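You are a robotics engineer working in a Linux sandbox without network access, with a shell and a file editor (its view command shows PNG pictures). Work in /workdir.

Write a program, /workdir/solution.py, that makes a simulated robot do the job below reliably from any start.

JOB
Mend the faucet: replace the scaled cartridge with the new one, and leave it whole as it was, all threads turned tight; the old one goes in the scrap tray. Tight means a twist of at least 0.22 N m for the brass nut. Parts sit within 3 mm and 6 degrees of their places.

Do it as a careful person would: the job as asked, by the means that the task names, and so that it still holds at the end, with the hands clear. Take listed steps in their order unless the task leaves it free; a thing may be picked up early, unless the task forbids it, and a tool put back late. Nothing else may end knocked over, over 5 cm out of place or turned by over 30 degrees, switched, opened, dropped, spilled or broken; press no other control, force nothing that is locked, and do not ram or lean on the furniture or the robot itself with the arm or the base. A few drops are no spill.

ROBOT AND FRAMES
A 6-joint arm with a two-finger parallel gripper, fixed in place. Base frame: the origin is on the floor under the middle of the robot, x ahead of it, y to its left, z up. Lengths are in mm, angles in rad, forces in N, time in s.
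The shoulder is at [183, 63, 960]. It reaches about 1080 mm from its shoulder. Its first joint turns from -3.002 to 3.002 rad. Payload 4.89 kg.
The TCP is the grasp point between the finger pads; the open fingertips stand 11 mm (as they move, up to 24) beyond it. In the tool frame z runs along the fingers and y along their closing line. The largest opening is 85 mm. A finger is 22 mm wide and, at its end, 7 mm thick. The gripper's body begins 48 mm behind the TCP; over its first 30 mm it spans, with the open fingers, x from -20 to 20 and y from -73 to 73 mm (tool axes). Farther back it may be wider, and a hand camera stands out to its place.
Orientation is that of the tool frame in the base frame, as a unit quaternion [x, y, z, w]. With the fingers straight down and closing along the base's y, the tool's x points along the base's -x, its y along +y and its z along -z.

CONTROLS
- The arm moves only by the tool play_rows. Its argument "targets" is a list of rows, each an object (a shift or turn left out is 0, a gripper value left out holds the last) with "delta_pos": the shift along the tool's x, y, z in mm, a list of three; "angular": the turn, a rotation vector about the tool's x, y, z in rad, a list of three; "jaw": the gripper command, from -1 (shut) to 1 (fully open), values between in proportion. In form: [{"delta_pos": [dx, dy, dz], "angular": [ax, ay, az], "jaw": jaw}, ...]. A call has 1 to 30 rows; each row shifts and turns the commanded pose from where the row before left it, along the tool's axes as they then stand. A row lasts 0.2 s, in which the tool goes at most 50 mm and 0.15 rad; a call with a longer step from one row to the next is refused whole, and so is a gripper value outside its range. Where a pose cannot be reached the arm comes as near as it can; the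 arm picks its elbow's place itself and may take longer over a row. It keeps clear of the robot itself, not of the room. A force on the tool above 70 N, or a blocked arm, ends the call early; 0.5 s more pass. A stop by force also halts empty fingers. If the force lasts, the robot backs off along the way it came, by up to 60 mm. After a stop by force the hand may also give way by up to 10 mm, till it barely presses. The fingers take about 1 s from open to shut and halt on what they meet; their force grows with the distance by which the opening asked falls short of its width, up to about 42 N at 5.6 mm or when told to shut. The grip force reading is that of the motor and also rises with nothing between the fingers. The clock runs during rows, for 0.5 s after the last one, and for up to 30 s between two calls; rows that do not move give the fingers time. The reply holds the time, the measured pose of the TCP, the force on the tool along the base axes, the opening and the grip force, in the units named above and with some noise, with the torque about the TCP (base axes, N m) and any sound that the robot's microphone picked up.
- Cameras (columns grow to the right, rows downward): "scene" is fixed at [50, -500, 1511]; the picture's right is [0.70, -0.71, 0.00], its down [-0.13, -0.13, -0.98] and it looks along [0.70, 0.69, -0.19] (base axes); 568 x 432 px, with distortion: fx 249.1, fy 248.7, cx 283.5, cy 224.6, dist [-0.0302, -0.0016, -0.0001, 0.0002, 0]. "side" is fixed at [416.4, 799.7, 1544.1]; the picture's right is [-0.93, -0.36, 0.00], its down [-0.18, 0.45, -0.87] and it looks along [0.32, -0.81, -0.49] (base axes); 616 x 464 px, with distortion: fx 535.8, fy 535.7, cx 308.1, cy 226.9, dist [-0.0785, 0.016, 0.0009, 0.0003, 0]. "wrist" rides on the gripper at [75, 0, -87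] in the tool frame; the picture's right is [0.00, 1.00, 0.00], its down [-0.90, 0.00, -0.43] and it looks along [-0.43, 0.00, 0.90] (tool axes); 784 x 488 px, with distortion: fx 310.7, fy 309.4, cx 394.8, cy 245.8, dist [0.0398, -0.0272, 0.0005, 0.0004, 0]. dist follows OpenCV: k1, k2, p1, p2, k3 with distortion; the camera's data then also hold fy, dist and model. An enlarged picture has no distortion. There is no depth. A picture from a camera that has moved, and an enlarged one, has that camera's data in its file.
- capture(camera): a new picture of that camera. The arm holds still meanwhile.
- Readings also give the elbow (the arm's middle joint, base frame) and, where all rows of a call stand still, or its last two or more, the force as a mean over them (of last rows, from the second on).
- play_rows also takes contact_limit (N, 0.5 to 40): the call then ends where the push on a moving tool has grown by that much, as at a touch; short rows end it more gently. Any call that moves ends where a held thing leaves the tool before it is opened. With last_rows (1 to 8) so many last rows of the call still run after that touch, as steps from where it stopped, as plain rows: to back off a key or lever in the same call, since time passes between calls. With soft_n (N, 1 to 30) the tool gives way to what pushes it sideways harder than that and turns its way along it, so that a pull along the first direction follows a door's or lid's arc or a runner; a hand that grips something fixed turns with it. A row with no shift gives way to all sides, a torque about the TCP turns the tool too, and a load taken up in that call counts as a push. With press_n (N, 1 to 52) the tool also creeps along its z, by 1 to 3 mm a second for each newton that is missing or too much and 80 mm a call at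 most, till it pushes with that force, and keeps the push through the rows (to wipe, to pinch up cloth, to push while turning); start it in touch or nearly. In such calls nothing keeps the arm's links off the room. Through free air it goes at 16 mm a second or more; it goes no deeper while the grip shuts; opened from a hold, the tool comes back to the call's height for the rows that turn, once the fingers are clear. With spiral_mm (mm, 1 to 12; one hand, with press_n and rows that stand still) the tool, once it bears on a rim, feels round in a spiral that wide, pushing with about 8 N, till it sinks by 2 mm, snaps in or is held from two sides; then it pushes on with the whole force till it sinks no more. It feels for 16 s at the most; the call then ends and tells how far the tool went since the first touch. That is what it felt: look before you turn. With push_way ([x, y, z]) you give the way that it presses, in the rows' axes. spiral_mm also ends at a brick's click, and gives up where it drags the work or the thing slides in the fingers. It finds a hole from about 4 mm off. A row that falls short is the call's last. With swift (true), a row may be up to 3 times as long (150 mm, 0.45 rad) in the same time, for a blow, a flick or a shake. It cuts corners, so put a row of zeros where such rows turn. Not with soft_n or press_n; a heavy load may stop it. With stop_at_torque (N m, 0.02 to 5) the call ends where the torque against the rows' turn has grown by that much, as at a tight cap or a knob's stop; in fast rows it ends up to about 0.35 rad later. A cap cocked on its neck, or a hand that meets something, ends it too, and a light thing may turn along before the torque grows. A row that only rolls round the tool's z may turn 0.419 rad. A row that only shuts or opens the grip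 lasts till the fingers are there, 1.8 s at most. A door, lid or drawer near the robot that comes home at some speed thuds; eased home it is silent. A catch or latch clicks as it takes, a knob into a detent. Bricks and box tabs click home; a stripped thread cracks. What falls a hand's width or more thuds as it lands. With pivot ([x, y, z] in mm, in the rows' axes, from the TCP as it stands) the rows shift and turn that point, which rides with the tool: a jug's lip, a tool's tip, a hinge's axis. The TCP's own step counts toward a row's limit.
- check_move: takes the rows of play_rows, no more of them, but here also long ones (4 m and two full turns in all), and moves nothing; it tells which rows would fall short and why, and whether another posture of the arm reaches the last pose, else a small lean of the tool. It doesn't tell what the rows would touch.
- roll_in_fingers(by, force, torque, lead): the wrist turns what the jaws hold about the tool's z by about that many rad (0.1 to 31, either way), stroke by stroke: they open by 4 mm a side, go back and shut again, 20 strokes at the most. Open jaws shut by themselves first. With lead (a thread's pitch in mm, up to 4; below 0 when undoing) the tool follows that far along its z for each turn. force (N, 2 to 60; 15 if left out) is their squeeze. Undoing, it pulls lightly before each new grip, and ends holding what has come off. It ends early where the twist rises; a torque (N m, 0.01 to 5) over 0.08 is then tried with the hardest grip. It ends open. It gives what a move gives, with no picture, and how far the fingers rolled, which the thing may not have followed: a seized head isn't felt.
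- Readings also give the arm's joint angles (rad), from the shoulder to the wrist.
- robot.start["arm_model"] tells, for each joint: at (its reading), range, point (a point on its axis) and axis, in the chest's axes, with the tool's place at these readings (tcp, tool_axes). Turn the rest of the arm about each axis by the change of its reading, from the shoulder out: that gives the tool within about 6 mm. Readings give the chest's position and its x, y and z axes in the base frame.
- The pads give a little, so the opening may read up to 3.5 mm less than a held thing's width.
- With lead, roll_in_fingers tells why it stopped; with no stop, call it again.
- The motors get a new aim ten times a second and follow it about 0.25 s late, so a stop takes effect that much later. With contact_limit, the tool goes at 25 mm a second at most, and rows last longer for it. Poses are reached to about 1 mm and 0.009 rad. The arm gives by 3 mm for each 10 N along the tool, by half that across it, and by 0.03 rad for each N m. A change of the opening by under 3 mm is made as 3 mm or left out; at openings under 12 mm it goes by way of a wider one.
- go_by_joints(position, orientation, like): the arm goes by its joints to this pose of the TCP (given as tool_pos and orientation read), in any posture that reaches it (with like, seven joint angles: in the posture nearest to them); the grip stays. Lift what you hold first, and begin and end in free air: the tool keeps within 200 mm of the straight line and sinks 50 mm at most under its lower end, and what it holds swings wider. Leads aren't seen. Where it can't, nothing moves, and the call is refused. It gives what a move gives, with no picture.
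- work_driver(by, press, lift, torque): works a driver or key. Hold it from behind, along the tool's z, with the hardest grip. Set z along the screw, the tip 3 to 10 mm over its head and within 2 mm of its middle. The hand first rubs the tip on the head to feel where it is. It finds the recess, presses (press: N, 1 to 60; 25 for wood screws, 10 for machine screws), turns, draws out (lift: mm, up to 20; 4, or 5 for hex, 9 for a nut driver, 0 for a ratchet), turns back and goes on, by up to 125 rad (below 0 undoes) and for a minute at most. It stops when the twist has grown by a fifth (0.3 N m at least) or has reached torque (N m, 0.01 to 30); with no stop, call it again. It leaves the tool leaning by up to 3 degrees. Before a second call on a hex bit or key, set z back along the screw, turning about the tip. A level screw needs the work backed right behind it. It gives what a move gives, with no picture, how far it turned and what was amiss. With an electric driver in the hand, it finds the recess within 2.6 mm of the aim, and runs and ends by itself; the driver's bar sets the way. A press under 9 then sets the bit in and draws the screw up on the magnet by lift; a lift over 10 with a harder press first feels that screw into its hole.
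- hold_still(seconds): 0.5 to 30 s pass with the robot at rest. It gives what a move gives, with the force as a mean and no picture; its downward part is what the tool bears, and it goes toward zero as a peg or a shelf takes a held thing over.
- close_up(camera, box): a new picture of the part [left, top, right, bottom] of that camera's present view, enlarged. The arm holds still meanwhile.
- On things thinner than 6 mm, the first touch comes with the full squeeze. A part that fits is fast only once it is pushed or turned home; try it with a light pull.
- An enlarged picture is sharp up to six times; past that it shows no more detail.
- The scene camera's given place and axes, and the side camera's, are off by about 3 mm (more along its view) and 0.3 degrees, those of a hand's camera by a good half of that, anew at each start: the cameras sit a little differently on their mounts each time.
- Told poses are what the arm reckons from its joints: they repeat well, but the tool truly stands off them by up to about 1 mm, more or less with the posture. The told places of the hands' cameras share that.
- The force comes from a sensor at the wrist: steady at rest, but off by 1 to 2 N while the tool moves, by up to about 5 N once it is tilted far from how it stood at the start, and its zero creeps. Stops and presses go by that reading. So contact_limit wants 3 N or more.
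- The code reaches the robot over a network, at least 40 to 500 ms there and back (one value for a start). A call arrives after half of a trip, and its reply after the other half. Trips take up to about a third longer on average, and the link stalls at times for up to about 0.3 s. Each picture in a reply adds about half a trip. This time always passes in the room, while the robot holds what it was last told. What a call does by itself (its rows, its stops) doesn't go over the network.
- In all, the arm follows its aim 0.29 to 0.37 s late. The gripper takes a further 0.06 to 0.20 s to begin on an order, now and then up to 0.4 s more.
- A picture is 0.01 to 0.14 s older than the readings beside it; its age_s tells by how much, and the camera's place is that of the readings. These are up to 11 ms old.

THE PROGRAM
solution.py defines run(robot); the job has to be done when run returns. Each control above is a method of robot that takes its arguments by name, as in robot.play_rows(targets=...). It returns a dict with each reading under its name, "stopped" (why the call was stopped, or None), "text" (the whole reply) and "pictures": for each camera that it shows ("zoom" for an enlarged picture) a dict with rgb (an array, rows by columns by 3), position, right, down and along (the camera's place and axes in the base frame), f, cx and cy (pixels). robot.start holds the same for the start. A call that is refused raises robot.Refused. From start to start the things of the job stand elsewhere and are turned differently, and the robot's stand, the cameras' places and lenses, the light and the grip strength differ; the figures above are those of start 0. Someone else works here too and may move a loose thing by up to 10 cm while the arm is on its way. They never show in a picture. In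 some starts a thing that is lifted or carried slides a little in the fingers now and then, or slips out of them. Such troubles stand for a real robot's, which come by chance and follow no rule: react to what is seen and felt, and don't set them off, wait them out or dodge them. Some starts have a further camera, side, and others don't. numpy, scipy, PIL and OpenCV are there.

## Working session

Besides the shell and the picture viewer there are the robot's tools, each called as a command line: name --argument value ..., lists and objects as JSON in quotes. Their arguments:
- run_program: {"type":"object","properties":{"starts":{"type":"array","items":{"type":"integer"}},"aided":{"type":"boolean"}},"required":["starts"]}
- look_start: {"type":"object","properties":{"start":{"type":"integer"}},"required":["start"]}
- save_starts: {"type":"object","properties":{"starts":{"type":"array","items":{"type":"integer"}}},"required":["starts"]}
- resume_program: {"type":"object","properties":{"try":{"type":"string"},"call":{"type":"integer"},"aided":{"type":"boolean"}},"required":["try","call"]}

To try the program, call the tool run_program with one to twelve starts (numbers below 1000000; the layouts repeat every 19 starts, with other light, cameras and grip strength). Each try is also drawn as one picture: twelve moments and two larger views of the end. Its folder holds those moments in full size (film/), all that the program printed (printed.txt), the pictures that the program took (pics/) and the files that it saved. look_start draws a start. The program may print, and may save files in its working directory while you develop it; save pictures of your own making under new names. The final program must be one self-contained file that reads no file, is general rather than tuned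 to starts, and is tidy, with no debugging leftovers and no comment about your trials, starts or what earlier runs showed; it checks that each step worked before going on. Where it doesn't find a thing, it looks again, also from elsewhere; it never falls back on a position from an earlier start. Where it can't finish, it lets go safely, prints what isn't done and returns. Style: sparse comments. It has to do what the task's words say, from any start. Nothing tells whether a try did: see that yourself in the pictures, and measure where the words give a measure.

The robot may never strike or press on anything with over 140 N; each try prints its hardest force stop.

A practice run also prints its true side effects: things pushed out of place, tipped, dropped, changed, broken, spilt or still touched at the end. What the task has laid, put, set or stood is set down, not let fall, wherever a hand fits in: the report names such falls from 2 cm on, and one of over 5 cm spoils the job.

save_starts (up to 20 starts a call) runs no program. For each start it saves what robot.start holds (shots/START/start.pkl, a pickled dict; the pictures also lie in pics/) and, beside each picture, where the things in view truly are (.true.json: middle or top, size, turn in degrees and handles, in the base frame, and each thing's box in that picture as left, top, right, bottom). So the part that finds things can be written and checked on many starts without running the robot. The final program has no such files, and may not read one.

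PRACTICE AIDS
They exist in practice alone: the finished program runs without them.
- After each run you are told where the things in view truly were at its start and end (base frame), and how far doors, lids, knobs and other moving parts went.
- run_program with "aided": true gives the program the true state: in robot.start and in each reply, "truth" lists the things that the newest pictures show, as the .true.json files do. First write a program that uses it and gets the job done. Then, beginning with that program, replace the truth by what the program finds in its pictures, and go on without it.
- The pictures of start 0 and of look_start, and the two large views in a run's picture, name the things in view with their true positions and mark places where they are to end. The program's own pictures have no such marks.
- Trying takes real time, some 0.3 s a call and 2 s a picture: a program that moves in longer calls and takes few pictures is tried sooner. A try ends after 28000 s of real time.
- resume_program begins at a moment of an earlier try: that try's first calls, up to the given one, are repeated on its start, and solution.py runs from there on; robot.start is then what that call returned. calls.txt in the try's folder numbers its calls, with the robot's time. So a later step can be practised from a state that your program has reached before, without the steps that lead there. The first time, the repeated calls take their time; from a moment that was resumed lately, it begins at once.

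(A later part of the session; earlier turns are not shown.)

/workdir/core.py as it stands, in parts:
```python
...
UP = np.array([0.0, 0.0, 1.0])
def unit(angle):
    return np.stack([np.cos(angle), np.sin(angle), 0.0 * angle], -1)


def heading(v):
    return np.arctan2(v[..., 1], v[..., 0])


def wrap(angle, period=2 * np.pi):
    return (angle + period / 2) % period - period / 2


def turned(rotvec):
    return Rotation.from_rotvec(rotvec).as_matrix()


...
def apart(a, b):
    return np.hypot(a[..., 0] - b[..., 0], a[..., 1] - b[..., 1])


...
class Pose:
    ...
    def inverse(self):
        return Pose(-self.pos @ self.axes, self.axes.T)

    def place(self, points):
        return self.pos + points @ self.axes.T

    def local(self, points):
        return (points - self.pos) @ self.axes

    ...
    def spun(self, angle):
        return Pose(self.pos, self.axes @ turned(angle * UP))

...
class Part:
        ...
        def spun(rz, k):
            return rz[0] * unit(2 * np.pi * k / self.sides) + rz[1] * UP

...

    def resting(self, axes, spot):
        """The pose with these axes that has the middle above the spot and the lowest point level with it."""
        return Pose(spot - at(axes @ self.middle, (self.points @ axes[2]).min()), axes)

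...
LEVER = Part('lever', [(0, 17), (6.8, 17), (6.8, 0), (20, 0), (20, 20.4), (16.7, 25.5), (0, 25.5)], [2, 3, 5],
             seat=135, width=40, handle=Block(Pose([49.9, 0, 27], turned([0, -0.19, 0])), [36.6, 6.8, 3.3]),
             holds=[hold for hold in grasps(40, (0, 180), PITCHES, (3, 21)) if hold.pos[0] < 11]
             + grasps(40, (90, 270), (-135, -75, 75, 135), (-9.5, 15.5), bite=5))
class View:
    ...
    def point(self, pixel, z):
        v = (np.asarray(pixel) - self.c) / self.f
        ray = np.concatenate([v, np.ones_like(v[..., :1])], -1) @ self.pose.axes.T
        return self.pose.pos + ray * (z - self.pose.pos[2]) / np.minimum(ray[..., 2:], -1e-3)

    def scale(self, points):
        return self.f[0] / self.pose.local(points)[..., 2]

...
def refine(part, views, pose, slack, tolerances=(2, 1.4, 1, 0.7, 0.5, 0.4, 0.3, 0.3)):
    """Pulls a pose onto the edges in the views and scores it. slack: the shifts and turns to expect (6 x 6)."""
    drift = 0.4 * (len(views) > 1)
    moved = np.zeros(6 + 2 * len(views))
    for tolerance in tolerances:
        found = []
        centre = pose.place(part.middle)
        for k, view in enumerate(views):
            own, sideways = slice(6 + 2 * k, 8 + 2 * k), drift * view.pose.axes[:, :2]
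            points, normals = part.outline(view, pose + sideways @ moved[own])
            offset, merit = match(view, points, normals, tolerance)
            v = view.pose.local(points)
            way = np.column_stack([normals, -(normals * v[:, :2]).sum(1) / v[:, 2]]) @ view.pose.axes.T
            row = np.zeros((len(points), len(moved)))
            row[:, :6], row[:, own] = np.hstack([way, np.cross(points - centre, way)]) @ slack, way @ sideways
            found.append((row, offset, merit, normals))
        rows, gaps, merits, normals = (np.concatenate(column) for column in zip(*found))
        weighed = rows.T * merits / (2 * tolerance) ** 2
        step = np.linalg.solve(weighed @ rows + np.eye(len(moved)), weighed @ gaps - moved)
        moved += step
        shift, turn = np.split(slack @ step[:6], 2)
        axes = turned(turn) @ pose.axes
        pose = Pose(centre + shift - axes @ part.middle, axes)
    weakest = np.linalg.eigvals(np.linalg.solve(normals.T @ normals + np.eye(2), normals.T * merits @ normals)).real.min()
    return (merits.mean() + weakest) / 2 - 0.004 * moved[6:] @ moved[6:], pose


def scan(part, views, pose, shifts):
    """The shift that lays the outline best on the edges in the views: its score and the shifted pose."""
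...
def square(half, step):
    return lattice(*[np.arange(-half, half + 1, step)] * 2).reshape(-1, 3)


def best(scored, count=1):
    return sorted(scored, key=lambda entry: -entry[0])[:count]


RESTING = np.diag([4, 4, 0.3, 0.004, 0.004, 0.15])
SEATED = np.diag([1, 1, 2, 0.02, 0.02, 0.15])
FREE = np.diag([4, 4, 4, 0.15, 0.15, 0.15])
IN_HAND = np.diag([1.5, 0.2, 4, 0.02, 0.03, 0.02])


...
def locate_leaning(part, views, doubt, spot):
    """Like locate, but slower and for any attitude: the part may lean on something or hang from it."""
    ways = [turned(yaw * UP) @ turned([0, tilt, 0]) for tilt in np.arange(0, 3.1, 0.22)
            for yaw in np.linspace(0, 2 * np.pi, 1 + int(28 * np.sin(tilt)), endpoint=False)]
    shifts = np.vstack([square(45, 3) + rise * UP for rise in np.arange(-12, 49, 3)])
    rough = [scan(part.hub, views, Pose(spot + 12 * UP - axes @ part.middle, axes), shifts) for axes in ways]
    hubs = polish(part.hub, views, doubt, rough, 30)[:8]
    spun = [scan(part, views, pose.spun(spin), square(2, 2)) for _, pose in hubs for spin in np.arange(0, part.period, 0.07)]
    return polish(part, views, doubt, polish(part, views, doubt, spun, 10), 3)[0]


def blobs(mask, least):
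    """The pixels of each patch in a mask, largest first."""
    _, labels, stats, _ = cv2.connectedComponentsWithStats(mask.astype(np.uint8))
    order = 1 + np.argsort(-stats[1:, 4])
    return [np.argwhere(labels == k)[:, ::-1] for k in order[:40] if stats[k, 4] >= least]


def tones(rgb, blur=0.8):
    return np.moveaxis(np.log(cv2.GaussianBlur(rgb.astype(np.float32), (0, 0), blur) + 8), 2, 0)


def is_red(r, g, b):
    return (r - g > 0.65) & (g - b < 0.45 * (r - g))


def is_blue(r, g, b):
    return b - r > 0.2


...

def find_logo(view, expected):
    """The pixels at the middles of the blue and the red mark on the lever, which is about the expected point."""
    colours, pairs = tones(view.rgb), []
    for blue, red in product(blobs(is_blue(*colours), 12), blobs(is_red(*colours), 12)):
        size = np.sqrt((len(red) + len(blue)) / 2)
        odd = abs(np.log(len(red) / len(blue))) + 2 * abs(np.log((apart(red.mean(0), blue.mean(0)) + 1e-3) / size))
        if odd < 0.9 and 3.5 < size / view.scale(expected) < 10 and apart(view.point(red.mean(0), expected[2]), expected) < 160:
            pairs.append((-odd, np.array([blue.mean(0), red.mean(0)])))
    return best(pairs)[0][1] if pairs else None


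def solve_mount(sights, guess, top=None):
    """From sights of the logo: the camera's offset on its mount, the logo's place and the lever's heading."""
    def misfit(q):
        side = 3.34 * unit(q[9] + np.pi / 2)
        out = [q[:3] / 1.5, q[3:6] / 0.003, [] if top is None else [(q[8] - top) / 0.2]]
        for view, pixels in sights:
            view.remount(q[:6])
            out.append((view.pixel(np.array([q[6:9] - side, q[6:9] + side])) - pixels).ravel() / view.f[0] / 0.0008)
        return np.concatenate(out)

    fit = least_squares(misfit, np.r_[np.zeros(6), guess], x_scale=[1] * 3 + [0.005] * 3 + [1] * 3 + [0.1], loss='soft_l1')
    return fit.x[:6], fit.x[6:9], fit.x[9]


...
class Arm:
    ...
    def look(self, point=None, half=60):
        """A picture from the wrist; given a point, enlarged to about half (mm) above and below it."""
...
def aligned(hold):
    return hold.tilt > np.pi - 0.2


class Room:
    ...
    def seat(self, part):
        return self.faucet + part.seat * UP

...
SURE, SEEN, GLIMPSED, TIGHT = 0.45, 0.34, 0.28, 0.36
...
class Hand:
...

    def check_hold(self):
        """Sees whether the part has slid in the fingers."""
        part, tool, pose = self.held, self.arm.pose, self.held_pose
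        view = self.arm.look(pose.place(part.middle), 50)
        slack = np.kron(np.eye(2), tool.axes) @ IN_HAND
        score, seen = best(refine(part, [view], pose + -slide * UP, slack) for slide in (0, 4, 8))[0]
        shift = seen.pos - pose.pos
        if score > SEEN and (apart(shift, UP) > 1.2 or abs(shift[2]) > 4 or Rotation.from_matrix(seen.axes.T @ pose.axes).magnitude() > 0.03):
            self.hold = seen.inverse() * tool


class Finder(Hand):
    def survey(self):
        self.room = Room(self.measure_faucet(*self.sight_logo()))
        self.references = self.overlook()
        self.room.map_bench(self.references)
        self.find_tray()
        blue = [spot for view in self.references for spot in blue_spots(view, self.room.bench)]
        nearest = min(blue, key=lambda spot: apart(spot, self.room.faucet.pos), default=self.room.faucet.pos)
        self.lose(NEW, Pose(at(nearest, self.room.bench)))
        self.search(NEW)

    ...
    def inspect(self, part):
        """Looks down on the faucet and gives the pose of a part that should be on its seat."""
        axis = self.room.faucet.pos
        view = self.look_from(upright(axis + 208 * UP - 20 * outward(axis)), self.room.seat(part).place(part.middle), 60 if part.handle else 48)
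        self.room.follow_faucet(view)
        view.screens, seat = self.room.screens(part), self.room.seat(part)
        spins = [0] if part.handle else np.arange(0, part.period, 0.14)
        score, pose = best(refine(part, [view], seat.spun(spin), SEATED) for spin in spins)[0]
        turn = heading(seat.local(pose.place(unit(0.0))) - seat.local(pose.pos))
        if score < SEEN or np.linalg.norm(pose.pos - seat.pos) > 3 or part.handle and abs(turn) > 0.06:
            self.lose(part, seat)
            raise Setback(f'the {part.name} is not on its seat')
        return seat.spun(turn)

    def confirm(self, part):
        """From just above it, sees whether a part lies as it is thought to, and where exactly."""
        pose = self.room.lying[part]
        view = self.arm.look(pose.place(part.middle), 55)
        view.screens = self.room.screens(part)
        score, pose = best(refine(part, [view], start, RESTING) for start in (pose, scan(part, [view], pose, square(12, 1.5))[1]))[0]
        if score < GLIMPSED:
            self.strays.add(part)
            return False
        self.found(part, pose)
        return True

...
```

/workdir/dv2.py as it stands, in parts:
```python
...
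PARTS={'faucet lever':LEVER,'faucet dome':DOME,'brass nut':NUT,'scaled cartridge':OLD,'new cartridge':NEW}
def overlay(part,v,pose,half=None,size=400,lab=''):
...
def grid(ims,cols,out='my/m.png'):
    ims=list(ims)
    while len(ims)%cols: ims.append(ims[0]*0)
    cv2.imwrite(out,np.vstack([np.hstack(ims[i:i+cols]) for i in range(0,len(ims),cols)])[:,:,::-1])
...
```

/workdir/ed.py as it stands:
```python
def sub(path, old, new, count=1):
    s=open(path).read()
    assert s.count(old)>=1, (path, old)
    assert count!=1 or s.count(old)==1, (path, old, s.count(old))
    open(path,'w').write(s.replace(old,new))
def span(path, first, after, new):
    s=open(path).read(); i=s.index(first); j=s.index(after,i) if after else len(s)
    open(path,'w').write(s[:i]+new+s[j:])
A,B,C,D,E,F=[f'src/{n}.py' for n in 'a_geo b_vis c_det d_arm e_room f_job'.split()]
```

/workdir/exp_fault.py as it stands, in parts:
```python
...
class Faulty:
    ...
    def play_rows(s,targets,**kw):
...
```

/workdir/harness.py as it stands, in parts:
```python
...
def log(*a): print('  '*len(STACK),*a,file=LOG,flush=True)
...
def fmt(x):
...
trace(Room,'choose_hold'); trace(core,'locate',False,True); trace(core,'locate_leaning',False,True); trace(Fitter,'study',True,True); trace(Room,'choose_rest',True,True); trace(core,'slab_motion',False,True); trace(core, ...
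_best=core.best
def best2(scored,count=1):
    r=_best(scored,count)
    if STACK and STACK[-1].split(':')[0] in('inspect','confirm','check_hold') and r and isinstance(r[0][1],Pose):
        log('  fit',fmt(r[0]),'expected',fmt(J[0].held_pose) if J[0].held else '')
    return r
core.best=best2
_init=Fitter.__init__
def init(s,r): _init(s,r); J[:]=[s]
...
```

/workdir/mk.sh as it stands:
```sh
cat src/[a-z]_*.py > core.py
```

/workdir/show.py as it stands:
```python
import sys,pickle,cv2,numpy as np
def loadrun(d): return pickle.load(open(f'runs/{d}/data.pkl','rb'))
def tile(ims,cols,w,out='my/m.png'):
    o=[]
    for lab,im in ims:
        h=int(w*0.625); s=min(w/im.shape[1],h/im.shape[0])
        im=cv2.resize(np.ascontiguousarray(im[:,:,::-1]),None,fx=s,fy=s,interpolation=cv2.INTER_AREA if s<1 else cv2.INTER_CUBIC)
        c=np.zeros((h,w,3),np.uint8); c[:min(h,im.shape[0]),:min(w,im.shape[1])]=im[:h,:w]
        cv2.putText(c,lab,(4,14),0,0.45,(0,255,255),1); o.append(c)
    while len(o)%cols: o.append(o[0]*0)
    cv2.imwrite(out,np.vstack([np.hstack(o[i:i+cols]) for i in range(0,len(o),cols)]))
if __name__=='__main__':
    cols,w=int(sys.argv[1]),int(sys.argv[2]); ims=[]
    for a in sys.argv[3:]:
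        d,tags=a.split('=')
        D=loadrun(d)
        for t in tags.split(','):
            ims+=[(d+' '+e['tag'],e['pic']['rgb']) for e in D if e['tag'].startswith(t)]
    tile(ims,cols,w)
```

View /workdir/my/m.png

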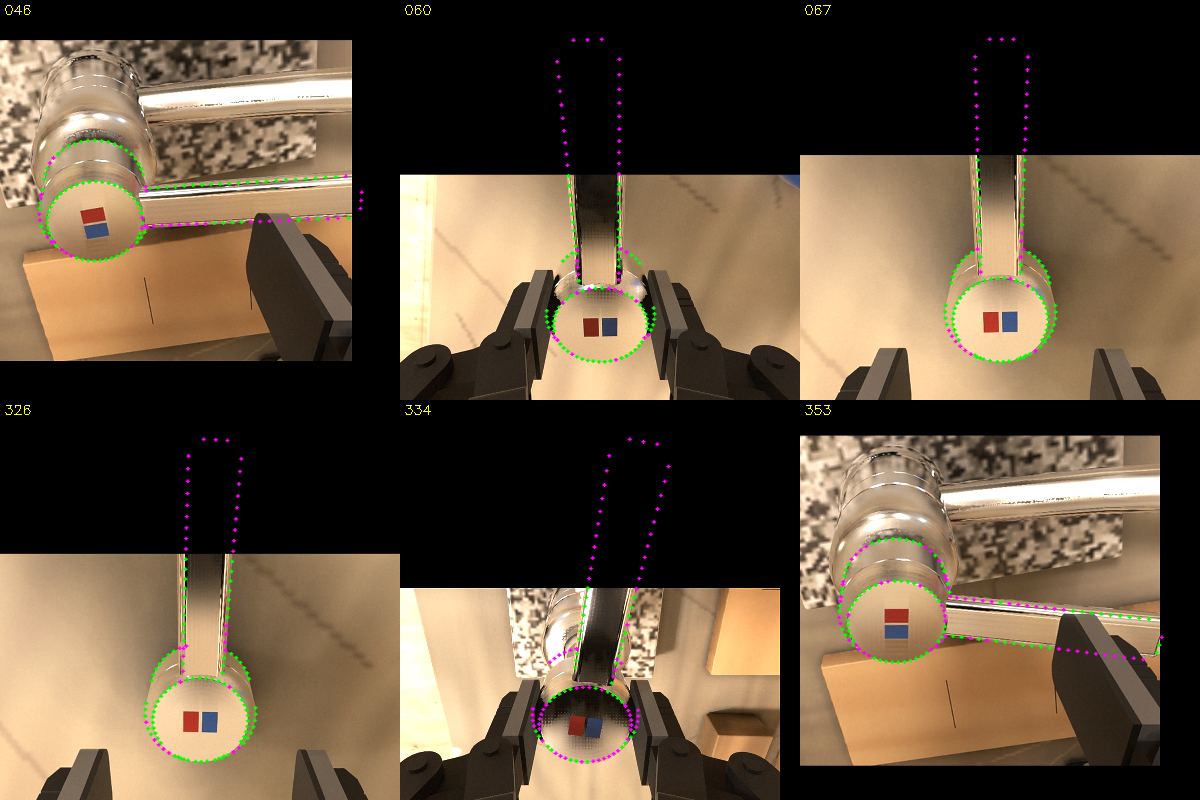

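```bash
cd /workdir; cat > t29.py <<'EOF'
from dv2 import *
import json,re,collections
D=loadrun('028_start104'); m=D[-1]['mount']
e=D[13]; cam=Pose(*e['tool']).inverse()*View(e['pic'],m).told
def load(k,d='runs/027_start104/pics/'):
    p=json.load(open(d+f'{k}_zoom.json')); p['rgb']=cv2.imread(d+f'{k}_zoom.png')[:,:,::-1].copy(); return View(p,m)
hold=[h for h in LEVER.holds if aligned(h)][0]; ims=[]
for k in ('060','334'):
    v=load(k); tool=v.told*cam.inverse(); p0=tool*hold.inverse()
    R=best((refine(LEVER,[v],(p0+tool.axes@[x,0,z]).spun(s),FREE) for x in(-5,0,5) for z in (0,4,8) for s in (-.2,0,.2)),3)
    for s,p in R: print(k,round(s,2),(p.pos-p0.pos)@tool.axes,np.degrees(Rotation.from_matrix(p.axes@p0.axes.T).as_rotvec()@tool.axes))
    ims+=[overlay(LEVER,v,p0,lab='expected'),overlay(LEVER,v,R[0][1],lab='best')]
grid(ims,4)
S=collections.defaultdict(list)
for d in glob.glob('runs/02[68]_*'):
    L=open(d+'/log.txt').read()
    for mm in re.finditer(r'> (?:put_down|insert)(.*?)fit \((\S+), <\[(.*?)\] tilt (\S+) yaw (\S+)>\) expected <\[(.*?)\] tilt (\S+) yaw (\S+)>',L,re.S):
        n=re.findall(r'> pick ([a-z ]+) ',L[:mm.start()])[-1]
        dlt=np.array(mm[3].split(),float)-np.array(mm[6].split(),float)
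        S[n].append(float(mm[2]))
        if np.abs(dlt).max()>1.5 or abs(float(mm[4])-float(mm[7]))>2 or n=='lever' and abs(float(mm[5])-float(mm[8]))>3: print(d[5:],n,mm[2],dlt,mm[4],mm[7],mm[5],mm[8])
for n in S: print(n,np.percentile(S[n],[0,10,50,100]))
EOF
python t29.py
```

```text
060 0.49 [-0.14  0.2  -1.01] [-0.48 -0.37 -0.6 ]
060 0.48 [-0.24  0.2  -0.92] [-0.48 -0.46 -0.66]
060 0.47 [-0.26  0.19 -0.92] [-0.48 -0.5  -0.67]
334 0.46 [-1.78  0.17  1.1 ] [-0.92 -8.07 10.53]
334 0.46 [-1.7   0.18  1.  ] [-0.94 -8.05 10.53]
334 0.45 [-1.58  0.19  0.91] [-0.93 -7.93 10.53]Traceback (most recent call last):
  File "/workdir/t29.py", line 19, in <module>
    dlt=np.array(mm[3].split(),float)-np.array(mm[6].split(),float)
        ~~~~~~~~^^^^^^^^^^^^^^^^^^^^^
ValueError: could not convert string to float: '899.8]'
```

View /workdir/my/m.png

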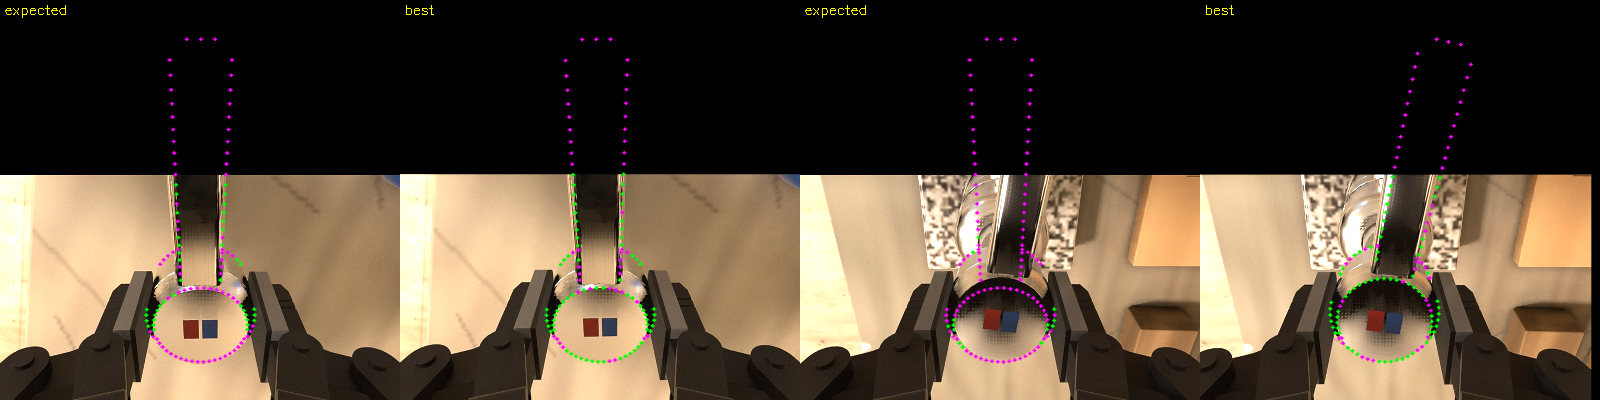

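```bash
cd /workdir; cat > t30.py <<'EOF'
from dv2 import *
import re
byname={p.name:p for p in PARTS.values()}
def cases(pat):
    for d in sorted(glob.glob(pat)):
        try: D=loadrun(d[5:])
        except Exception: continue
        L=open(d+'/log.txt').read()
        for mm in re.finditer(r'> check_hold\n.*picture (\d+)\n(?:.*TRUE.*\n)*.*fit \((\S+),.*expected <\[(.*?)\] tilt (\S+) yaw (\S+)>',L):
            e=D[int(mm[1])]; part=byname[re.findall(r'> pick ([a-z]+(?: nut| cartridge)?)',L[:mm.start()])[-1]]
            tool=Pose(*e['tool']); pos=np.array(mm[3].split(),float); t,y=np.radians([float(mm[4]),float(mm[5])])
            c=[tool*h.inverse() for h in part.holds]
            p=min(c,key=lambda p:np.linalg.norm(p.pos-pos)+30*abs(p.tilt-t)+30*abs(wrap(heading(p.axes[:,0])-y)))
            yield d[5:],int(mm[1]),part,e,tool,p
if __name__=='__main__':
    C=[(d,k,part.name,e['pic'],e['mount'],e['tool'],(p.pos,p.axes),e['truth']) for d,k,part,e,tool,p in cases('runs/02[4568]_*')]
    pickle.dump(C,open('my/holds.pkl','wb')); print(len(C))
EOF
python t30.py; cat > t31.py <<'EOF'
from dv2 import *
import sys
cv2.setNumThreads(1)
byname={p.name:p for p in PARTS.values()}
C=pickle.load(open('my/holds.pkl','rb')); out=[]
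SLID=np.diag([4,0.2,4,0.01,0.12,0.12])
def wide(part,v,tool,p0):
    c=p0.place(part.middle); K=np.kron(np.eye(2),tool.axes)
    shifts=np.array([tool.axes@[x,0,z] for x in np.arange(-10,11,1.) for z in np.arange(-4,13,1.)])
    starts=[]
    for a in np.arange(-.3,.31,.1):
        for b in np.arange(-.3,.31,.1) if part.sides<48 or part.handle or abs(p0.axes[:,2]@tool.axes[:,2])<.99 else [0]:
            R=turned(tool.axes@[0,a,b]); starts.append(scan(part,[v],Pose(c-R@p0.axes@part.middle,R@p0.axes),shifts))
    return best(refine(part,[v],p,K@SLID) for _,p in best(starts,10)+[(0,p0)])[0]
def diff(part,tool,p,p0): return np.r_[(p.pos-p0.pos)@tool.axes,np.degrees(Rotation.from_matrix(p.axes@p0.axes.T).as_rotvec()@tool.axes)]
if __name__=='__main__':
  for i,(d,k,n,pic,m,tool,p0,T) in enumerate(C):
    if i%2!=int(sys.argv[1]): continue
    part=byname[n]; tool=Pose(*tool); p0=Pose(*p0); v=View(pic,m)
    s0,q0=best(refine(part,[v],p0+-s*UP,np.kron(np.eye(2),tool.axes)@IN_HAND) for s in (0,4,8))[0]
    s1,q1=wide(part,v,tool,p0)
    out.append((i,d,k,n,np.degrees(np.arccos(-p0.axes[:,2]@tool.axes[:,2]).clip(0,4)),s0,s1,diff(part,tool,q0,p0),diff(part,tool,q1,p0)))
  pickle.dump(out,open(f'/tmp/h{sys.argv[1]}.pkl','wb'))
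EOF
export OMP_NUM_THREADS=1; time (python t31.py 0 & python t31.py 1; wait); cat > t32.py <<'EOF'
import pickle,numpy as np
np.set_printoptions(suppress=True,precision=1,linewidth=200)
O=sorted(sum((pickle.load(open(f'/tmp/h{i}.pkl','rb')) for i in (0,1)),[]),key=lambda o:o[0])
for n in sorted({o[3] for o in O}):
    X=[o for o in O if o[3]==n]
    print(n,len(X),'tight',np.round(np.percentile([o[5] for o in X],[0,10,50,100])*100),'gain',np.round(np.percentile([o[6]-o[5] for o in X],[0,50,90,100])*100),'sd tight',np.percentile(np.abs([o[7] for o in X]),80,0),'wide',np.percentile(np.abs([o[8] for o in X]),80,0))
for o in O:
    if o[6]-o[5]>0.04 or np.abs(o[7][:3]).max()>2.5: print(*o[:4],round(float(np.nan_to_num(o[4]))),f'{o[5]:.2f} {o[6]:.2f}',o[7],o[8])
EOF
python t32.py
```

```text
184
brass nut 53 tight [35. 49. 67. 79.] gain [-4.  0.  1. 41.] sd tight [0.9 0.3 1.9 0.3 0.4 0.2] wide [1.  0.4 2.1 0.1 0.6 0.7]
dome 41 tight [18. 41. 48. 57.] gain [-2.  0.  1. 23.] sd tight [0.9 0.2 1.8 0.3 0.7 0. ] wide [1.  0.3 1.6 0.2 0.9 0.9]
lever 46 tight [30. 41. 48. 58.] gain [-2.  0.  4.  6.] sd tight [0.9 0.2 1.2 0.5 0.5 0.6] wide [1.2 0.3 1.2 0.2 0.8 1.2]
new cartridge 24 tight [35. 41. 55. 62.] gain [-4.  0.  4. 10.] sd tight [1.3 0.3 1.9 0.5 0.5 0. ] wide [1.3 0.2 2.5 0.4 0.9 1.3]
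scaled cartridge 20 tight [44. 49. 55. 65.] gain [-1. -0.  2.  2.] sd tight [1.  0.3 2.4 0.4 0.5 0. ] wide [1.  0.3 2.5 0.3 0.6 1.1]
0 024_start1 14 lever 0 0.51 0.52 [-0.1 -0.   6.1 -0.4 -0.4 -0.4] [-0.1 -0.1  6.1 -0.2 -0.5 -0.5]
34 024_start3 24 scaled cartridge 0 0.57 0.57 [ 0.9 -0.2  2.9 -0.1  0.1  0. ] [ 1.  -0.2  2.6 -0.1 -0.1  0.5]
36 024_start3 34 brass nut 0 0.69 0.69 [ 0.6 -0.5  8.4  0.  -0.1  0.1] [ 0.6 -0.5  8.5  0.  -0.2  0. ]
47 024_start5 14 lever 0 0.45 0.51 [-0.8 -0.3  0.9 -0.1 -2.   0.7] [-1.2 -0.3  0.8 -0.3 -4.4  2.5]
48 024_start5 17 dome 0 0.48 0.48 [-0.1 -0.4 11.9  0.2 -1.  -0. ] [-0.2 -0.4 12.   0.1 -1.1 -0.5]
49 024_start5 20 brass nut 0 0.72 0.72 [-0.3 -0.3  7.1 -0.1  0.   0.1] [-0.4 -0.3  7.2 -0.  -0.  -0.1]
50 024_start5 24 scaled cartridge 0 0.54 0.54 [-0.1 -0.2  2.6 -0.1  0.5  0. ] [-0.1 -0.2  2.4 -0.1  0.4  1.1]
71 024_start8 24 brass nut 0 0.75 0.75 [ 0.3 -0.   2.5  0.3 -0.2 -0.3] [ 0.3  0.   2.6  0.1 -0.2 -0.8]
79 024_start9 14 lever 0 0.48 0.54 [-0.9  0.   1.1  0.  -0.  -0.1] [-0.7  0.   1.   0.   0.2 -0.7]
82 024_start9 24 scaled cartridge 0 0.58 0.59 [-1.1 -0.1  4.1 -0.1  0.1  0. ] [-1.2 -0.1  4.6 -0.1  0.5  0.7]
83 024_start9 28 new cartridge 0 0.56 0.56 [-0.4  0.2  2.6  0.   0.6 -0. ] [-0.5  0.2  3.   0.   0.9 -0.6]
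100 025_start14 85 brass nut 150 0.54 0.54 [-5.2  0.1  3.   0.1  3.3  0. ] [-5.1  0.2  3.2  0.   5.6 -0.5]
137 026_start13 73 lever 0 0.45 0.50 [-0.9 -0.4 -0.5 -0.2  0.5  0.2] [-1.  -0.5 -0.6  0.   0.2  2.1]
140 026_start16 40 dome 0 0.18 0.41 [ 0.6 -0.1  3.7  0.1 -0.1  0. ] [ 0.2 -0.2 14.7 -0.  -0.8  0. ]
143 026_start16 63 new cartridge 90 0.41 0.51 [ 0.8 -0.2 -0.2 -0.4 -0.1 -0.1] [ 0.9 -0.3 -0.3 -1.  18.4 -0.9]
147 026_start18 32 brass nut 0 0.72 0.72 [-0.  -0.5  5.   0.3 -0.3  0.1] [-0.1 -0.4  5.1  0.2 -0.3  0.3]
156 026_start2 29 brass nut 0 0.75 0.75 [-0.3 -0.2 -4.5  0.  -0.  -0.3] [-0.3 -0.2 -4.5 -0.  -0.  -0.7]
158 026_start2 81 new cartridge 0 0.35 0.40 [ 0.9  0.5 -0.8 -0.9 -0.4  0. ] [ 1.1  0.2 -3.9 -0.4 -2.9 -2.5]
164 026_start2 119 lever 0 0.40 0.44 [ 0.8 -0.4 -0.5 -0.1 -0.  -0.2] [ 1.3 -0.4 -1.1 -0.1 -0.1  1.7]
169 026_start9 49 new cartridge 0 0.55 0.55 [ 0.  -0.   4.1 -0.2  0.5  0. ] [-0.  -0.1  4.5 -0.1  0.8  0.8]
171 026_start9 56 brass nut 0 0.72 0.73 [-0.7 -0.2  6.4 -0.1 -0.  -0. ] [-0.7 -0.2  6.4 -0.1 -0.  -0.3]
172 026_start9 63 brass nut 0 0.35 0.76 [-0.2  0.  -3.6  0.  -0.6 -0. ] [ 0.5  0.2 -4.2  0.1 -0.1 14.7]/workdir/t31.py:22: RuntimeWarning: invalid value encountered in arccos
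  out.append((i,d,k,n,np.degrees(np.arccos(-p0.axes[:,2]@tool.axes[:,2]).clip(0,4)),s0,s1,diff(part,tool,q0,p0),diff(part,tool,q1,p0)))
/workdir/t31.py:22: RuntimeWarning: invalid value encountered in arccos
  out.append((i,d,k,n,np.degrees(np.arccos(-p0.axes[:,2]@tool.axes[:,2]).clip(0,4)),s0,s1,diff(part,tool,q0,p0),diff(part,tool,q1,p0)))

real	0m26.306s
user	0m49.550s
sys	0m2.279s
```

```bash
cd /workdir; python - <<'EOF'
from ed import *
span(C,"def find_logo","def solve_mount",'''def find_logo(view, expected, within=160):
    """The pixels at the middles of the blue and the red mark on the lever, which is about the expected point."""
    colours, pairs = tones(view.rgb), []
    for blue, red in product(blobs(is_blue(*colours), 12), blobs(is_red(*colours), 12)):
        size = np.sqrt((len(red) + len(blue)) / 2)
        odd = abs(np.log(len(red) / len(blue))) + 2 * abs(np.log((apart(red.mean(0), blue.mean(0)) + 1e-3) / size))
        if odd < 0.9 and 3.5 < size / view.scale(expected) < 10 and apart(view.point(red.mean(0), expected[2]), expected) < within:
            pairs.append((-odd, np.array([blue.mean(0), red.mean(0)])))
    return best(pairs)[0][1] if pairs else None


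def measure(part, view, starts, slack):
    """Score and pose of a part in a close view. An upright lever's heading is read from its logo."""
    score, pose = best(refine(part, [view], start, slack) for start in starts)[0]
    if not part.handle or pose.tilt > 0.3:
        return score, pose
    top = pose.place(part.height * UP)
    pixels = find_logo(view, top, 12)
    if pixels is None:
        return 0, pose
    blue, red = pose.local(view.point(pixels, top[2]))
    return score, pose.spun(heading(red - blue) - np.pi / 2)


''')
EOF
sh mk.sh; cat > t33.py <<'EOF'
from dv2 import *
import re
R=[];bad=[]
for d in sorted(glob.glob('runs/02[4568]_*')):
    try: D=loadrun(d[5:])
    except Exception: continue
    L=open(d+'/log.txt').read()
    for mm in re.finditer(r'> (check_hold|confirm|inspect).*\n(?:.*#\d+ \d+r.*\n|.*TRUE.*\n)*.*picture (\d+)\n(?:.*TRUE.*\n|.*slab_m.*\n)*.*fit \((\S+), <\[(.*?)\] tilt (\S+) yaw (\S+)>',L):
        e=D[int(mm[2])]
        if not e['tag'].split('/')[0].endswith('lever') or float(mm[5])>17: continue
        p0=Pose(np.array(mm[4].split(),float),turned(np.radians(float(mm[6]))*UP)); v=View(e['pic'],e['mount'])
        s,p=measure(LEVER,v,[p0],SEATED); T=e['truth'].get('faucet lever')
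        err=T and np.degrees(wrap(heading(p.axes[:,0])-np.radians(T['yaw']),np.pi))
        if s==0: bad.append(overlay(LEVER,v,p0,size=260,lab=f'{d[5:]} {mm[2]} {mm[1]} {mm[3]}'))
        elif err is not None: R.append(err)
print(len(R),np.percentile(R,[0,5,50,95,100]),len(bad))
if bad: grid(bad[:18],6)
EOF
python t33.py
```

```text
117 [-2.5  -0.85 -0.    0.86  2.45] 0
```

```bash
cd /workdir; python - <<'EOF'
from ed import *
sub(A,"""    def resting(self, axes, spot):""","""    def centred(self, axes, middle):
        return Pose(middle - axes @ self.middle, axes)

    def resting(self, axes, spot):""")
sub(B,"""        axes = turned(turn) @ pose.axes
        pose = Pose(centre + shift - axes @ part.middle, axes)
""","""        pose = part.centred(turned(turn) @ pose.axes, centre + shift)
""")
sub(B,"Pose(spot + 12 * UP - axes @ part.middle, axes)","part.centred(axes, spot + 12 * UP)")
sub(B,"IN_HAND = np.diag([1.5, 0.2, 4, 0.02, 0.03, 0.02])\n","GRIPPED = np.diag([1.5, 0.2, 4, 0.02, 0.03, 0.02])\nSLID = np.diag([4, 0.2, 4, 0.01, 0.12, 0.12])\n")
sub(C,"def solve_mount",'''def measure_held(part, view, pose, tool):
    """Score and pose of a part in the fingers, which may have slid or turned there from the pose given."""
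    frame, middle = np.kron(np.eye(2), tool.axes), pose.place(part.middle)
    shifts = square(14, 1)[:, [0, 2, 1]] @ tool.axes.T
    turns = [turned(tool.axes @ turn) for turn in 0.1 * square(3, 1)[:, [2, 0, 1]]]
    rough = [scan(part, [view], part.centred(turn @ pose.axes, middle), shifts) for turn in turns]
    near = measure(part, view, [pose + -slide * UP for slide in (0, 4, 8, 12)], frame @ GRIPPED)
    far = measure(part, view, [start for _, start in best(rough, 20)], frame @ SLID)
    return far if far[0] > near[0] + 0.07 else near


def solve_mount''')
span(F,"    def check_hold","\n\nclass Finder",'''    def check_hold(self):
        part, tool, pose = self.held, self.arm.pose, self.held_pose
        score, seen = measure_held(part, self.arm.look(pose.place(part.middle), 50), pose, tool)
        shift, turn = seen.pos - pose.pos, Rotation.from_matrix(seen.axes.T @ pose.axes).magnitude()
        if score > SEEN and (apart(shift, UP) > 1.2 or abs(shift[2]) > 4 or turn > 0.03):
            self.hold = seen.inverse() * tool
''')
sub(F,"""        spins = [0] if part.handle else np.arange(0, part.period, 0.14)
        score, pose = best(refine(part, [view], seat.spun(spin), SEATED) for spin in spins)[0]
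        turn = heading(seat.local(pose.place(unit(0.0))) - seat.local(pose.pos))
""","""        spins = [0] if part.handle else np.arange(0, part.period, 0.14)
        score, pose = measure(part, view, map(seat.spun, spins), SEATED)
        turn = heading(pose.axes[:, 0] @ seat.axes)
""")
sub(F,"""        score, pose = best(refine(part, [view], start, RESTING) for start in (pose, scan(part, [view], pose, square(12, 1.5))[1]))[0]
""","""        score, pose = measure(part, view, [pose, scan(part, [view], pose, square(12, 1.5))[1]], RESTING)
""")
sub('harness.py',"""_best=core.best
def best2(scored,count=1):
    r=_best(scored,count)
    if STACK and STACK[-1].split(':')[0] in('inspect','confirm','check_hold') and r and isinstance(r[0][1],Pose):
        log('  fit',fmt(r[0]),'expected',fmt(J[0].held_pose) if J[0].held else '')
    return r
core.best=best2
""","""_measure=core.measure
def measure2(*a):
    r=_measure(*a)
    log('  fit',fmt(r),'expected',fmt(J[0].held_pose) if J[0].held else '')
    return r
core.measure=measure2
""")
EOF
sh mk.sh; cat > t34.py <<'EOF'
from dv2 import *
import sys
cv2.setNumThreads(1)
np.set_printoptions(precision=1)
byname={p.name:p for p in PARTS.values()}
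C=pickle.load(open('my/holds.pkl','rb')); rng=np.random.default_rng(int(sys.argv[1])); n_ok=0; N=0
def diff(tool,p,p0): return np.r_[(p.pos-p0.pos)@tool.axes,np.degrees(Rotation.from_matrix(p.axes@p0.axes.T).as_rotvec()@tool.axes)]
for i,(d,k,n,pic,m,tool,p0,T) in enumerate(C):
    if i%2!=int(sys.argv[1]): continue
    part=byname[n]; tool=Pose(*tool); p0=Pose(*p0); v=View(pic,m)
    s0,q0=measure_held(part,v,p0,tool)
    turn=np.array([0,rng.uniform(-.25,.25),rng.uniform(-.25,.25)]); sh=np.array([rng.uniform(-4,4),0,rng.uniform(-10,2)])
    p1=part.centred(turned(tool.axes@turn)@q0.axes,q0.place(part.middle)+tool.axes@sh)
    s1,q1=measure_held(part,v,p1,tool)
    e=np.linalg.norm(q1.pos-q0.pos); a=np.degrees(np.arccos(min(1,q1.axes[:,2]@q0.axes[:,2]))); N+=1
    if e<1.5 and a<3: n_ok+=1
    else: print(i,n,f'{s0:.2f} {s1:.2f}',diff(tool,q1,q0),np.degrees(turn))
print(n_ok,N)
EOF
export OMP_NUM_THREADS=1; time (python t34.py 0 > /tmp/a & python t34.py 1 > /tmp/b; wait); cat /tmp/a /tmp/b
```

```text
76 lever 0.54 0.51 [-0.9 -0.2  1.5 -0.1 -0.9 -0.2] [  0.  -12.1   4.4]
100 brass nut 0.54 0.61 [-0.2  0.1  1.  -0.3  3.3 -0.4] [ 0.  -5.2 -9. ]
158 new cartridge 0.35 0.44 [ -0.   -1.    1.4   0.8   0.9 -16.5] [ 0.   6.5 -6.3]
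89 92
123 new cartridge 0.40 0.46 [ 0.1 -0.2 -1.5  0.1 -1.2  3.6] [ 0.  -6.9 -6.8]
139 lever 0.48 0.52 [-1.6 -0.3  1.5  0.7  8.6 -2.4] [ 0.  12.2  3.5]
90 92
real	0m57.318s
user	1m51.933s
sys	0m1.909s
```

```bash
cd /workdir; grep -n -A44 "> tighten" runs/028_start104/log.txt | grep -v "mean force" | sed 's/  */ /g' | cut -c1-130 | tail -16; cat > solution.py <<'EOF'
import numpy as np
def run(robot):
    def tq(): return np.mean([robot.play_rows(targets=[{}])['torque'][2] for _ in range(3)])
    print('as left', round(tq(),3))
    robot.play_rows(targets=[{'jaw':0.4}]); print('open', round(tq(),3))
    robot.play_rows(targets=[{'jaw':-1}]); out=[round(tq(),2)]
    for i in range(16):
        robot.play_rows(targets=[{'angular':[0,0,-0.01]}]); out.append(round(tq(),2))
    print(*out)
EOF
grep -n -B3 -A3 "< tighten" runs/028_start104/log.txt | sed 's/  */ /g' | cut -c1-130
```

```text
483- #267 1r t=497.7 p=[660.9, 562.1, 998.7] F=[1.2, -0.1, -0.2] Tz=0.46 op=46.4 gf=43.0 j6=1.267 
489- #273 1r t=503.0 p=[660.3, 561.5, 999.1] F=[-2.5, -5.1, -0.2] Tz=0.7 op=46.4 gf=43.3 j6=1.288 
495- < tighten True 0.1s
496- > release
498- #280 4r t=510.8 p=[660.0, 561.3, 1054.6] F=[1.2, 0.9, -1.1] Tz=-0.01 op=58.9 gf=0.0 j6=1.29 
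499- > inspect brass nut
500- #281 1r t=511.7 p=[660.3, 561.4, 1069.2] F=[0.4, 0.6, -1.8] Tz=-0.01 op=58.9 gf=0.1 j6=1.29 
501- #282 10r t=514.4 p=[646.9, 549.1, 1088.2] F=[0.1, 0.9, -0.5] Tz=-0.01 op=58.9 gf=0.1 j6=-0.014 
503- #284 picture 39
504- < slab_motion <[-0.2 1.4 0. ] tilt 0 yaw -0.8> 0.0s
505- fit (0.69, <[659.5 561.7 976.1] tilt 0 yaw 155.5>) expected 
506- < inspect <[660. 562.1 976. ] tilt 0 yaw 155.5> 0.4s
507- > fit dome
508- > pick dome [(189, 3)]
509- > choose_hold dome <[852.9 299.6 880. ] tilt 0 yaw -30.2> [(189, 3)]
510- < choose_hold <[ 0. 0. 25.1] tilt 180 yaw -150.0> 0.1s
492- #276 1r t=505.6 p=[660.2, 561.3, 999.1] F=[-5.5, -7.3, 2.9] Tz=0.45 op=46.4 gf=43.0 j6=1.299 ['mean force: [-2.48, -4.45, 1.1
493- #277 1r t=506.4 p=[660.2, 561.3, 999.1] F=[-3.1, -4.7, 0.1] Tz=0.37 op=46.4 gf=43.7 j6=1.3 ['mean force: [-2.19, -4.29, 0.83]
494- #278 1r t=507.2 p=[660.2, 561.3, 999.1] F=[-4.8, -6.0, 0.5] Tz=0.36 op=46.4 gf=43.7 j6=1.3 ['mean force: [-2.38, -4.33, 0.69]
495: < tighten True 0.1s
496- > release
497- #279 1r t=509.4 p=[660.2, 561.3, 999.0] F=[0.5, 0.2, -0.7] Tz=0.0 op=58.9 gf=0.1 j6=1.299 ['mean force: [0.39, 0.06, -0.79]']
498- #280 4r t=510.8 p=[660.0, 561.3, 1054.6] F=[1.2, 0.9, -1.1] Tz=-0.01 op=58.9 gf=0.0 j6=1.29 
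```

```bash
cd /workdir; sed -n 478,495p runs/028_start104/log.txt | sed 's/  */ /g; s/p=.*Tz/Tz/' | cut -c1-130; for d in runs/02[46]_*; do awk '/> tighten/{f=1; printf "| "} /< tighten|! tighten/{f=0} f&&/Tz=/{match($0,/Tz=[-0-9.]*/); s=substr($0,RSTART+3,RLENGTH-3); if($0~/mean force/) printf "%s ", s; else printf "[%s] ", s}' $d/log.txt | tail -c 150; echo; done
```

```text
 #262 1r t=493.3 Tz=0.4 op=46.4 gf=43.0 j6=1.246 ['mean force: [0.22, 0.47, 0.77]']
 #263 1r t=494.1 Tz=0.19 op=46.4 gf=43.3 j6=1.248 ['mean force: [0.26, 0.25, 0.37]']
 #264 1r t=495.0 Tz=0.32 op=46.4 gf=43.4 j6=1.25 ['mean force: [-0.19, -0.4, 0.19]']
 #265 1r t=495.8 Tz=0.08 op=46.4 gf=43.2 j6=1.251 ['mean force: [-0.08, -0.39, 0.6]']
 #266 1r t=496.7 Tz=0.13 op=46.4 gf=43.1 j6=1.251 ['mean force: [0.12, -0.31, 0.97]']
 #267 1r t=497.7 Tz=0.46 op=46.4 gf=43.0 j6=1.267 
 #268 1r t=498.5 Tz=0.37 op=46.4 gf=43.6 j6=1.274 ['mean force: [-0.38, -0.97, 0.04]']
 #269 1r t=499.4 Tz=0.24 op=46.4 gf=43.3 j6=1.276 ['mean force: [-1.86, -2.35, -0.21]']
 #270 1r t=500.4 Tz=0.16 op=46.4 gf=43.0 j6=1.278 ['mean force: [-2.3, -2.74, -0.21]']
 #271 1r t=501.3 Tz=0.24 op=46.4 gf=43.5 j6=1.278 ['mean force: [-2.28, -2.89, -0.16]']
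 #272 1r t=502.1 Tz=0.18 op=46.4 gf=43.6 j6=1.278 ['mean force: [-2.31, -3.75, 0.67]']
 #273 1r t=503.0 Tz=0.7 op=46.4 gf=43.3 j6=1.288 
 #274 1r t=503.9 Tz=0.53 op=46.4 gf=43.4 j6=1.295 ['mean force: [-1.51, -4.37, 1.1]']
 #275 1r t=504.7 Tz=0.47 op=46.4 gf=43.3 j6=1.297 ['mean force: [-1.94, -4.5, 1.11]']
 #276 1r t=505.6 Tz=0.45 op=46.4 gf=43.0 j6=1.299 ['mean force: [-2.48, -4.45, 1.19]']
 #277 1r t=506.4 Tz=0.37 op=46.4 gf=43.7 j6=1.3 ['mean force: [-2.19, -4.29, 0.83]']
 #278 1r t=507.2 Tz=0.36 op=46.4 gf=43.7 j6=1.3 ['mean force: [-2.38, -4.33, 0.69]']
 < tighten True 0.1s
 0.05 [0.19] 0.05 0.17 [0.36] 0.17 0.32 0.28 0.23 0.02 [0.49] 0.26 0.29 0.42 0.28 0.4 [0.51] 0.45 0.22 0.34 0.52 0.04 [0.62] 0.75 0.23 0.46 0.21 0.52 
05 0.12 [0.39] 0.2 0.22 0.07 0.2 0.04 [0.45] 0.22 0.09 [0.59] 0.48 0.25 0.25 0.28 0.17 [0.58] 0.4 0.32 0.31 0.26 0.32 [0.65] 0.54 0.39 0.32 0.39 0.34 

| [0.41] 0.26 0.09 [0.38] 0.29 0.24 0.09 0.09 0.07 [0.5] 0.25 0.17 0.18 0.12 0.18 [0.5] 0.47 0.26 0.29 0.4 0.3 [0.68] 0.65 0.45 0.41 0.4 0.31 
-0.1 [0.41] 0.28 0.03 [0.36] 0.22 0.23 0.15 0.23 0.03 [0.37] 0.38 0.16 0.17 0.27 0.26 [0.46] 0.36 0.23 0.16 0.17 0.31 [0.72] 0.53 0.45 0.37 0.35 0.25 
| [0.01] -0.05 0.29 [0.19] 0.37 -0.13 [0.48] 0.19 0.31 0.22 0.21 0.1 [0.59] 0.24 0.07 [0.78] 0.39 0.48 0.12 0.3 0.44 [0.83] 0.53 0.55 0.31 0.22 0.39 
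| [0.23] -0.09 0.16 [0.11] -0.1 -0.09 [0.37] 0.13 0.42 -0.03 -0.14 0.02 [0.32] 0.06 0.18 [0.61] 0.59 0.56 0.5 0.3 0.07 
| [0.4] 0.16 0.09 [0.26] 0.44 0.25 -0.12 -0.09 0.29 [0.5] 0.48 0.44 0.24 0.31 0.39 
| [0.19] 0.07 0.19 [0.53] 0.18 0.26 0.29 0.27 0.2 [0.38] 0.18 0.14 [0.7] 0.44 0.36 0.15 0.24 0.12 [0.77] 0.56 0.35 0.6 0.35 0.22 
 [0.32] -0.12 -0.14 [0.36] 0.17 -0.01 [0.27] -0.02 0.03 [0.5] 0.24 0.31 0.07 0.1 0.25 [0.65] 0.37 0.28 0.28 0.32 0.32 [0.56] 0.59 0.47 0.26 0.25 0.26 
.36 0.22 0.19 0.08 0.05 [0.45] 0.34 0.13 0.11 0.16 0.22 [0.51] 0.21 0.38 0.16 0.35 0.13 [0.63] 0.29 0.32 0.39 0.25 0.1 [0.8] 0.57 0.37 0.45 0.42 0.29 

.17 0.27 [0.53] 0.05 0.27 [0.65] 0.56 0.19 0.37 0.12 0.2 [0.7] 0.33 0.39 0.48 0.21 0.26 [0.8] 0.45 0.17 0.42 0.19 0.26 [0.91] 0.8 0.71 0.63 0.59 0.53 


8 0.27 0.13 0.25 0.16 [0.54] 0.39 0.38 0.37 0.31 0.15 [0.66] 0.35 0.31 0.28 0.29 0.24 [0.65] 0.49 0.38 0.37 0.29 0.27 [0.56] 0.55 0.51 0.48 0.41 0.48 
.31 0.19 0.03 0.15 0.1 [0.39] 0.38 0.29 0.27 0.23 0.1 [0.27] 0.23 0.24 0.17 0.14 0.21 [0.68] 0.51 0.35 0.23 0.25 0.21 [0.69] 0.65 0.42 0.37 0.44 0.44 
3 0.22 0.36 0.02 0.02 [0.62] 0.39 0.31 0.29 0.24 0.1 [0.58] 0.49 0.4 0.35 0.27 0.25 | [0.39] 0.49 0.43 0.38 0.23 0.27 [0.77] 0.78 0.59 0.42 0.45 0.38 
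```

resume_program --try "runs/028_start104" --call 278

```text
start 104: the program ran to its end; ended at 575 s after 75 calls; force stops 0; side effects: faucet nut is still touched; picture: runs/029_start104/film.png
truly, at the start (base frame, mm): new cartridge middle [795.0, 464.0, 917.0], turned -53.0 degrees; faucet dome middle [661.0, 562.0, 990.0], turned -45.0 degrees; faucet lever middle [637.0, 586.0, 1034.0], turned -45.0 degrees; scaled cartridge middle [661.0, 562.0, 995.0], turned -45.0 degrees; scrap tray top [428.0, 774.0, 884.0], turned 45.0 degrees
truly, at the end (base frame, mm): new cartridge middle [662.0, 562.0, 995.0], turned 82.0 degrees; faucet dome middle [854.0, 299.0, 896.0], turned -141.0 degrees; brass nut middle [662.0, 562.0, 987.0], turned -168.0 degrees; faucet lever middle [752.0, 363.0, 898.0], turned -29.0 degrees; scaled cartridge middle [412.0, 760.0, 921.0], turned -28.0 degrees; scrap tray top [428.0, 774.0, 884.0], turned 45.0 degrees; kitchen faucet middle [616.0, 608.0, 942.0], turned -45.0 degrees; toe kick panel middle [756.0, 728.0, 888.0], turned -45.0 degrees; left batten screw middle [908.0, 554.0, 910.0], slid to 22.0 (shut 0.0, open 22.0); charged battery gauge button middle [779.0, 843.0, 895.0], slid to -0.0 (shut 0.0, open 2.0); scrap tray middle [428.0, 774.0, 894.0], turned 45.0 degrees; left cleat screw middle [987.0, 620.0, 932.0], slid to 0.0 (shut 0.0, open 22.0); salvaged batten middle [983.0, 474.0, 899.0], turned -47.0 degrees; glue block middle [608.0, 891.0, 897.0], turned -40.0 degrees; charged battery middle [811.0, 897.0, 906.0], turned -138.0 degrees; middle cleat screw middle [1061.0, 552.0, 932.0], slid to 0.0 (shut 0.0, open 22.0)
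truly, parts that move: left batten screw slides from 0 (shut) to 22 (open) mm: 22 at the start, 22 to 22 on the way, 22 at the end; charged battery gauge button slides from 0 (shut) to 2 (open) mm: -0 at the start, -0 to -0 on the way, -0 at the end; left cleat screw slides from 0 (shut) to 22 (open) mm: 0 at the start, 0 to 0 on the way, 0 at the end; glue gun trigger slides from 0 (shut) to 12 (open) mm: -0 at the start, -0 to -0 on the way, -0 at the end; impact driver chuck turns from 0 (shut) to 360 (open) degrees: 0 at the start, 0 to 0 on the way, 0 at the end; vice jaw slides from 0 (shut) to 80 (open) mm: -0 at the start, -0 to -0 on the way, -0 at the end; vice screw bar turns from 0 (shut) to 200 (open) degrees: -0 at the start, -0 to -0 on the way, -0 at the end; glue gun switch turns from -25 (shut) to 25 (open) degrees: -25 at the start, -25 to -25 on the way, -25 at the end
as left 0.31
open 0.0
0.13 0.13 0.03 -0.1 -0.2 -0.21 -0.24 -0.22 -0.25 -0.2 -0.27 -0.28 -0.1 -0.18 -0.11 -0.1 0.01
```

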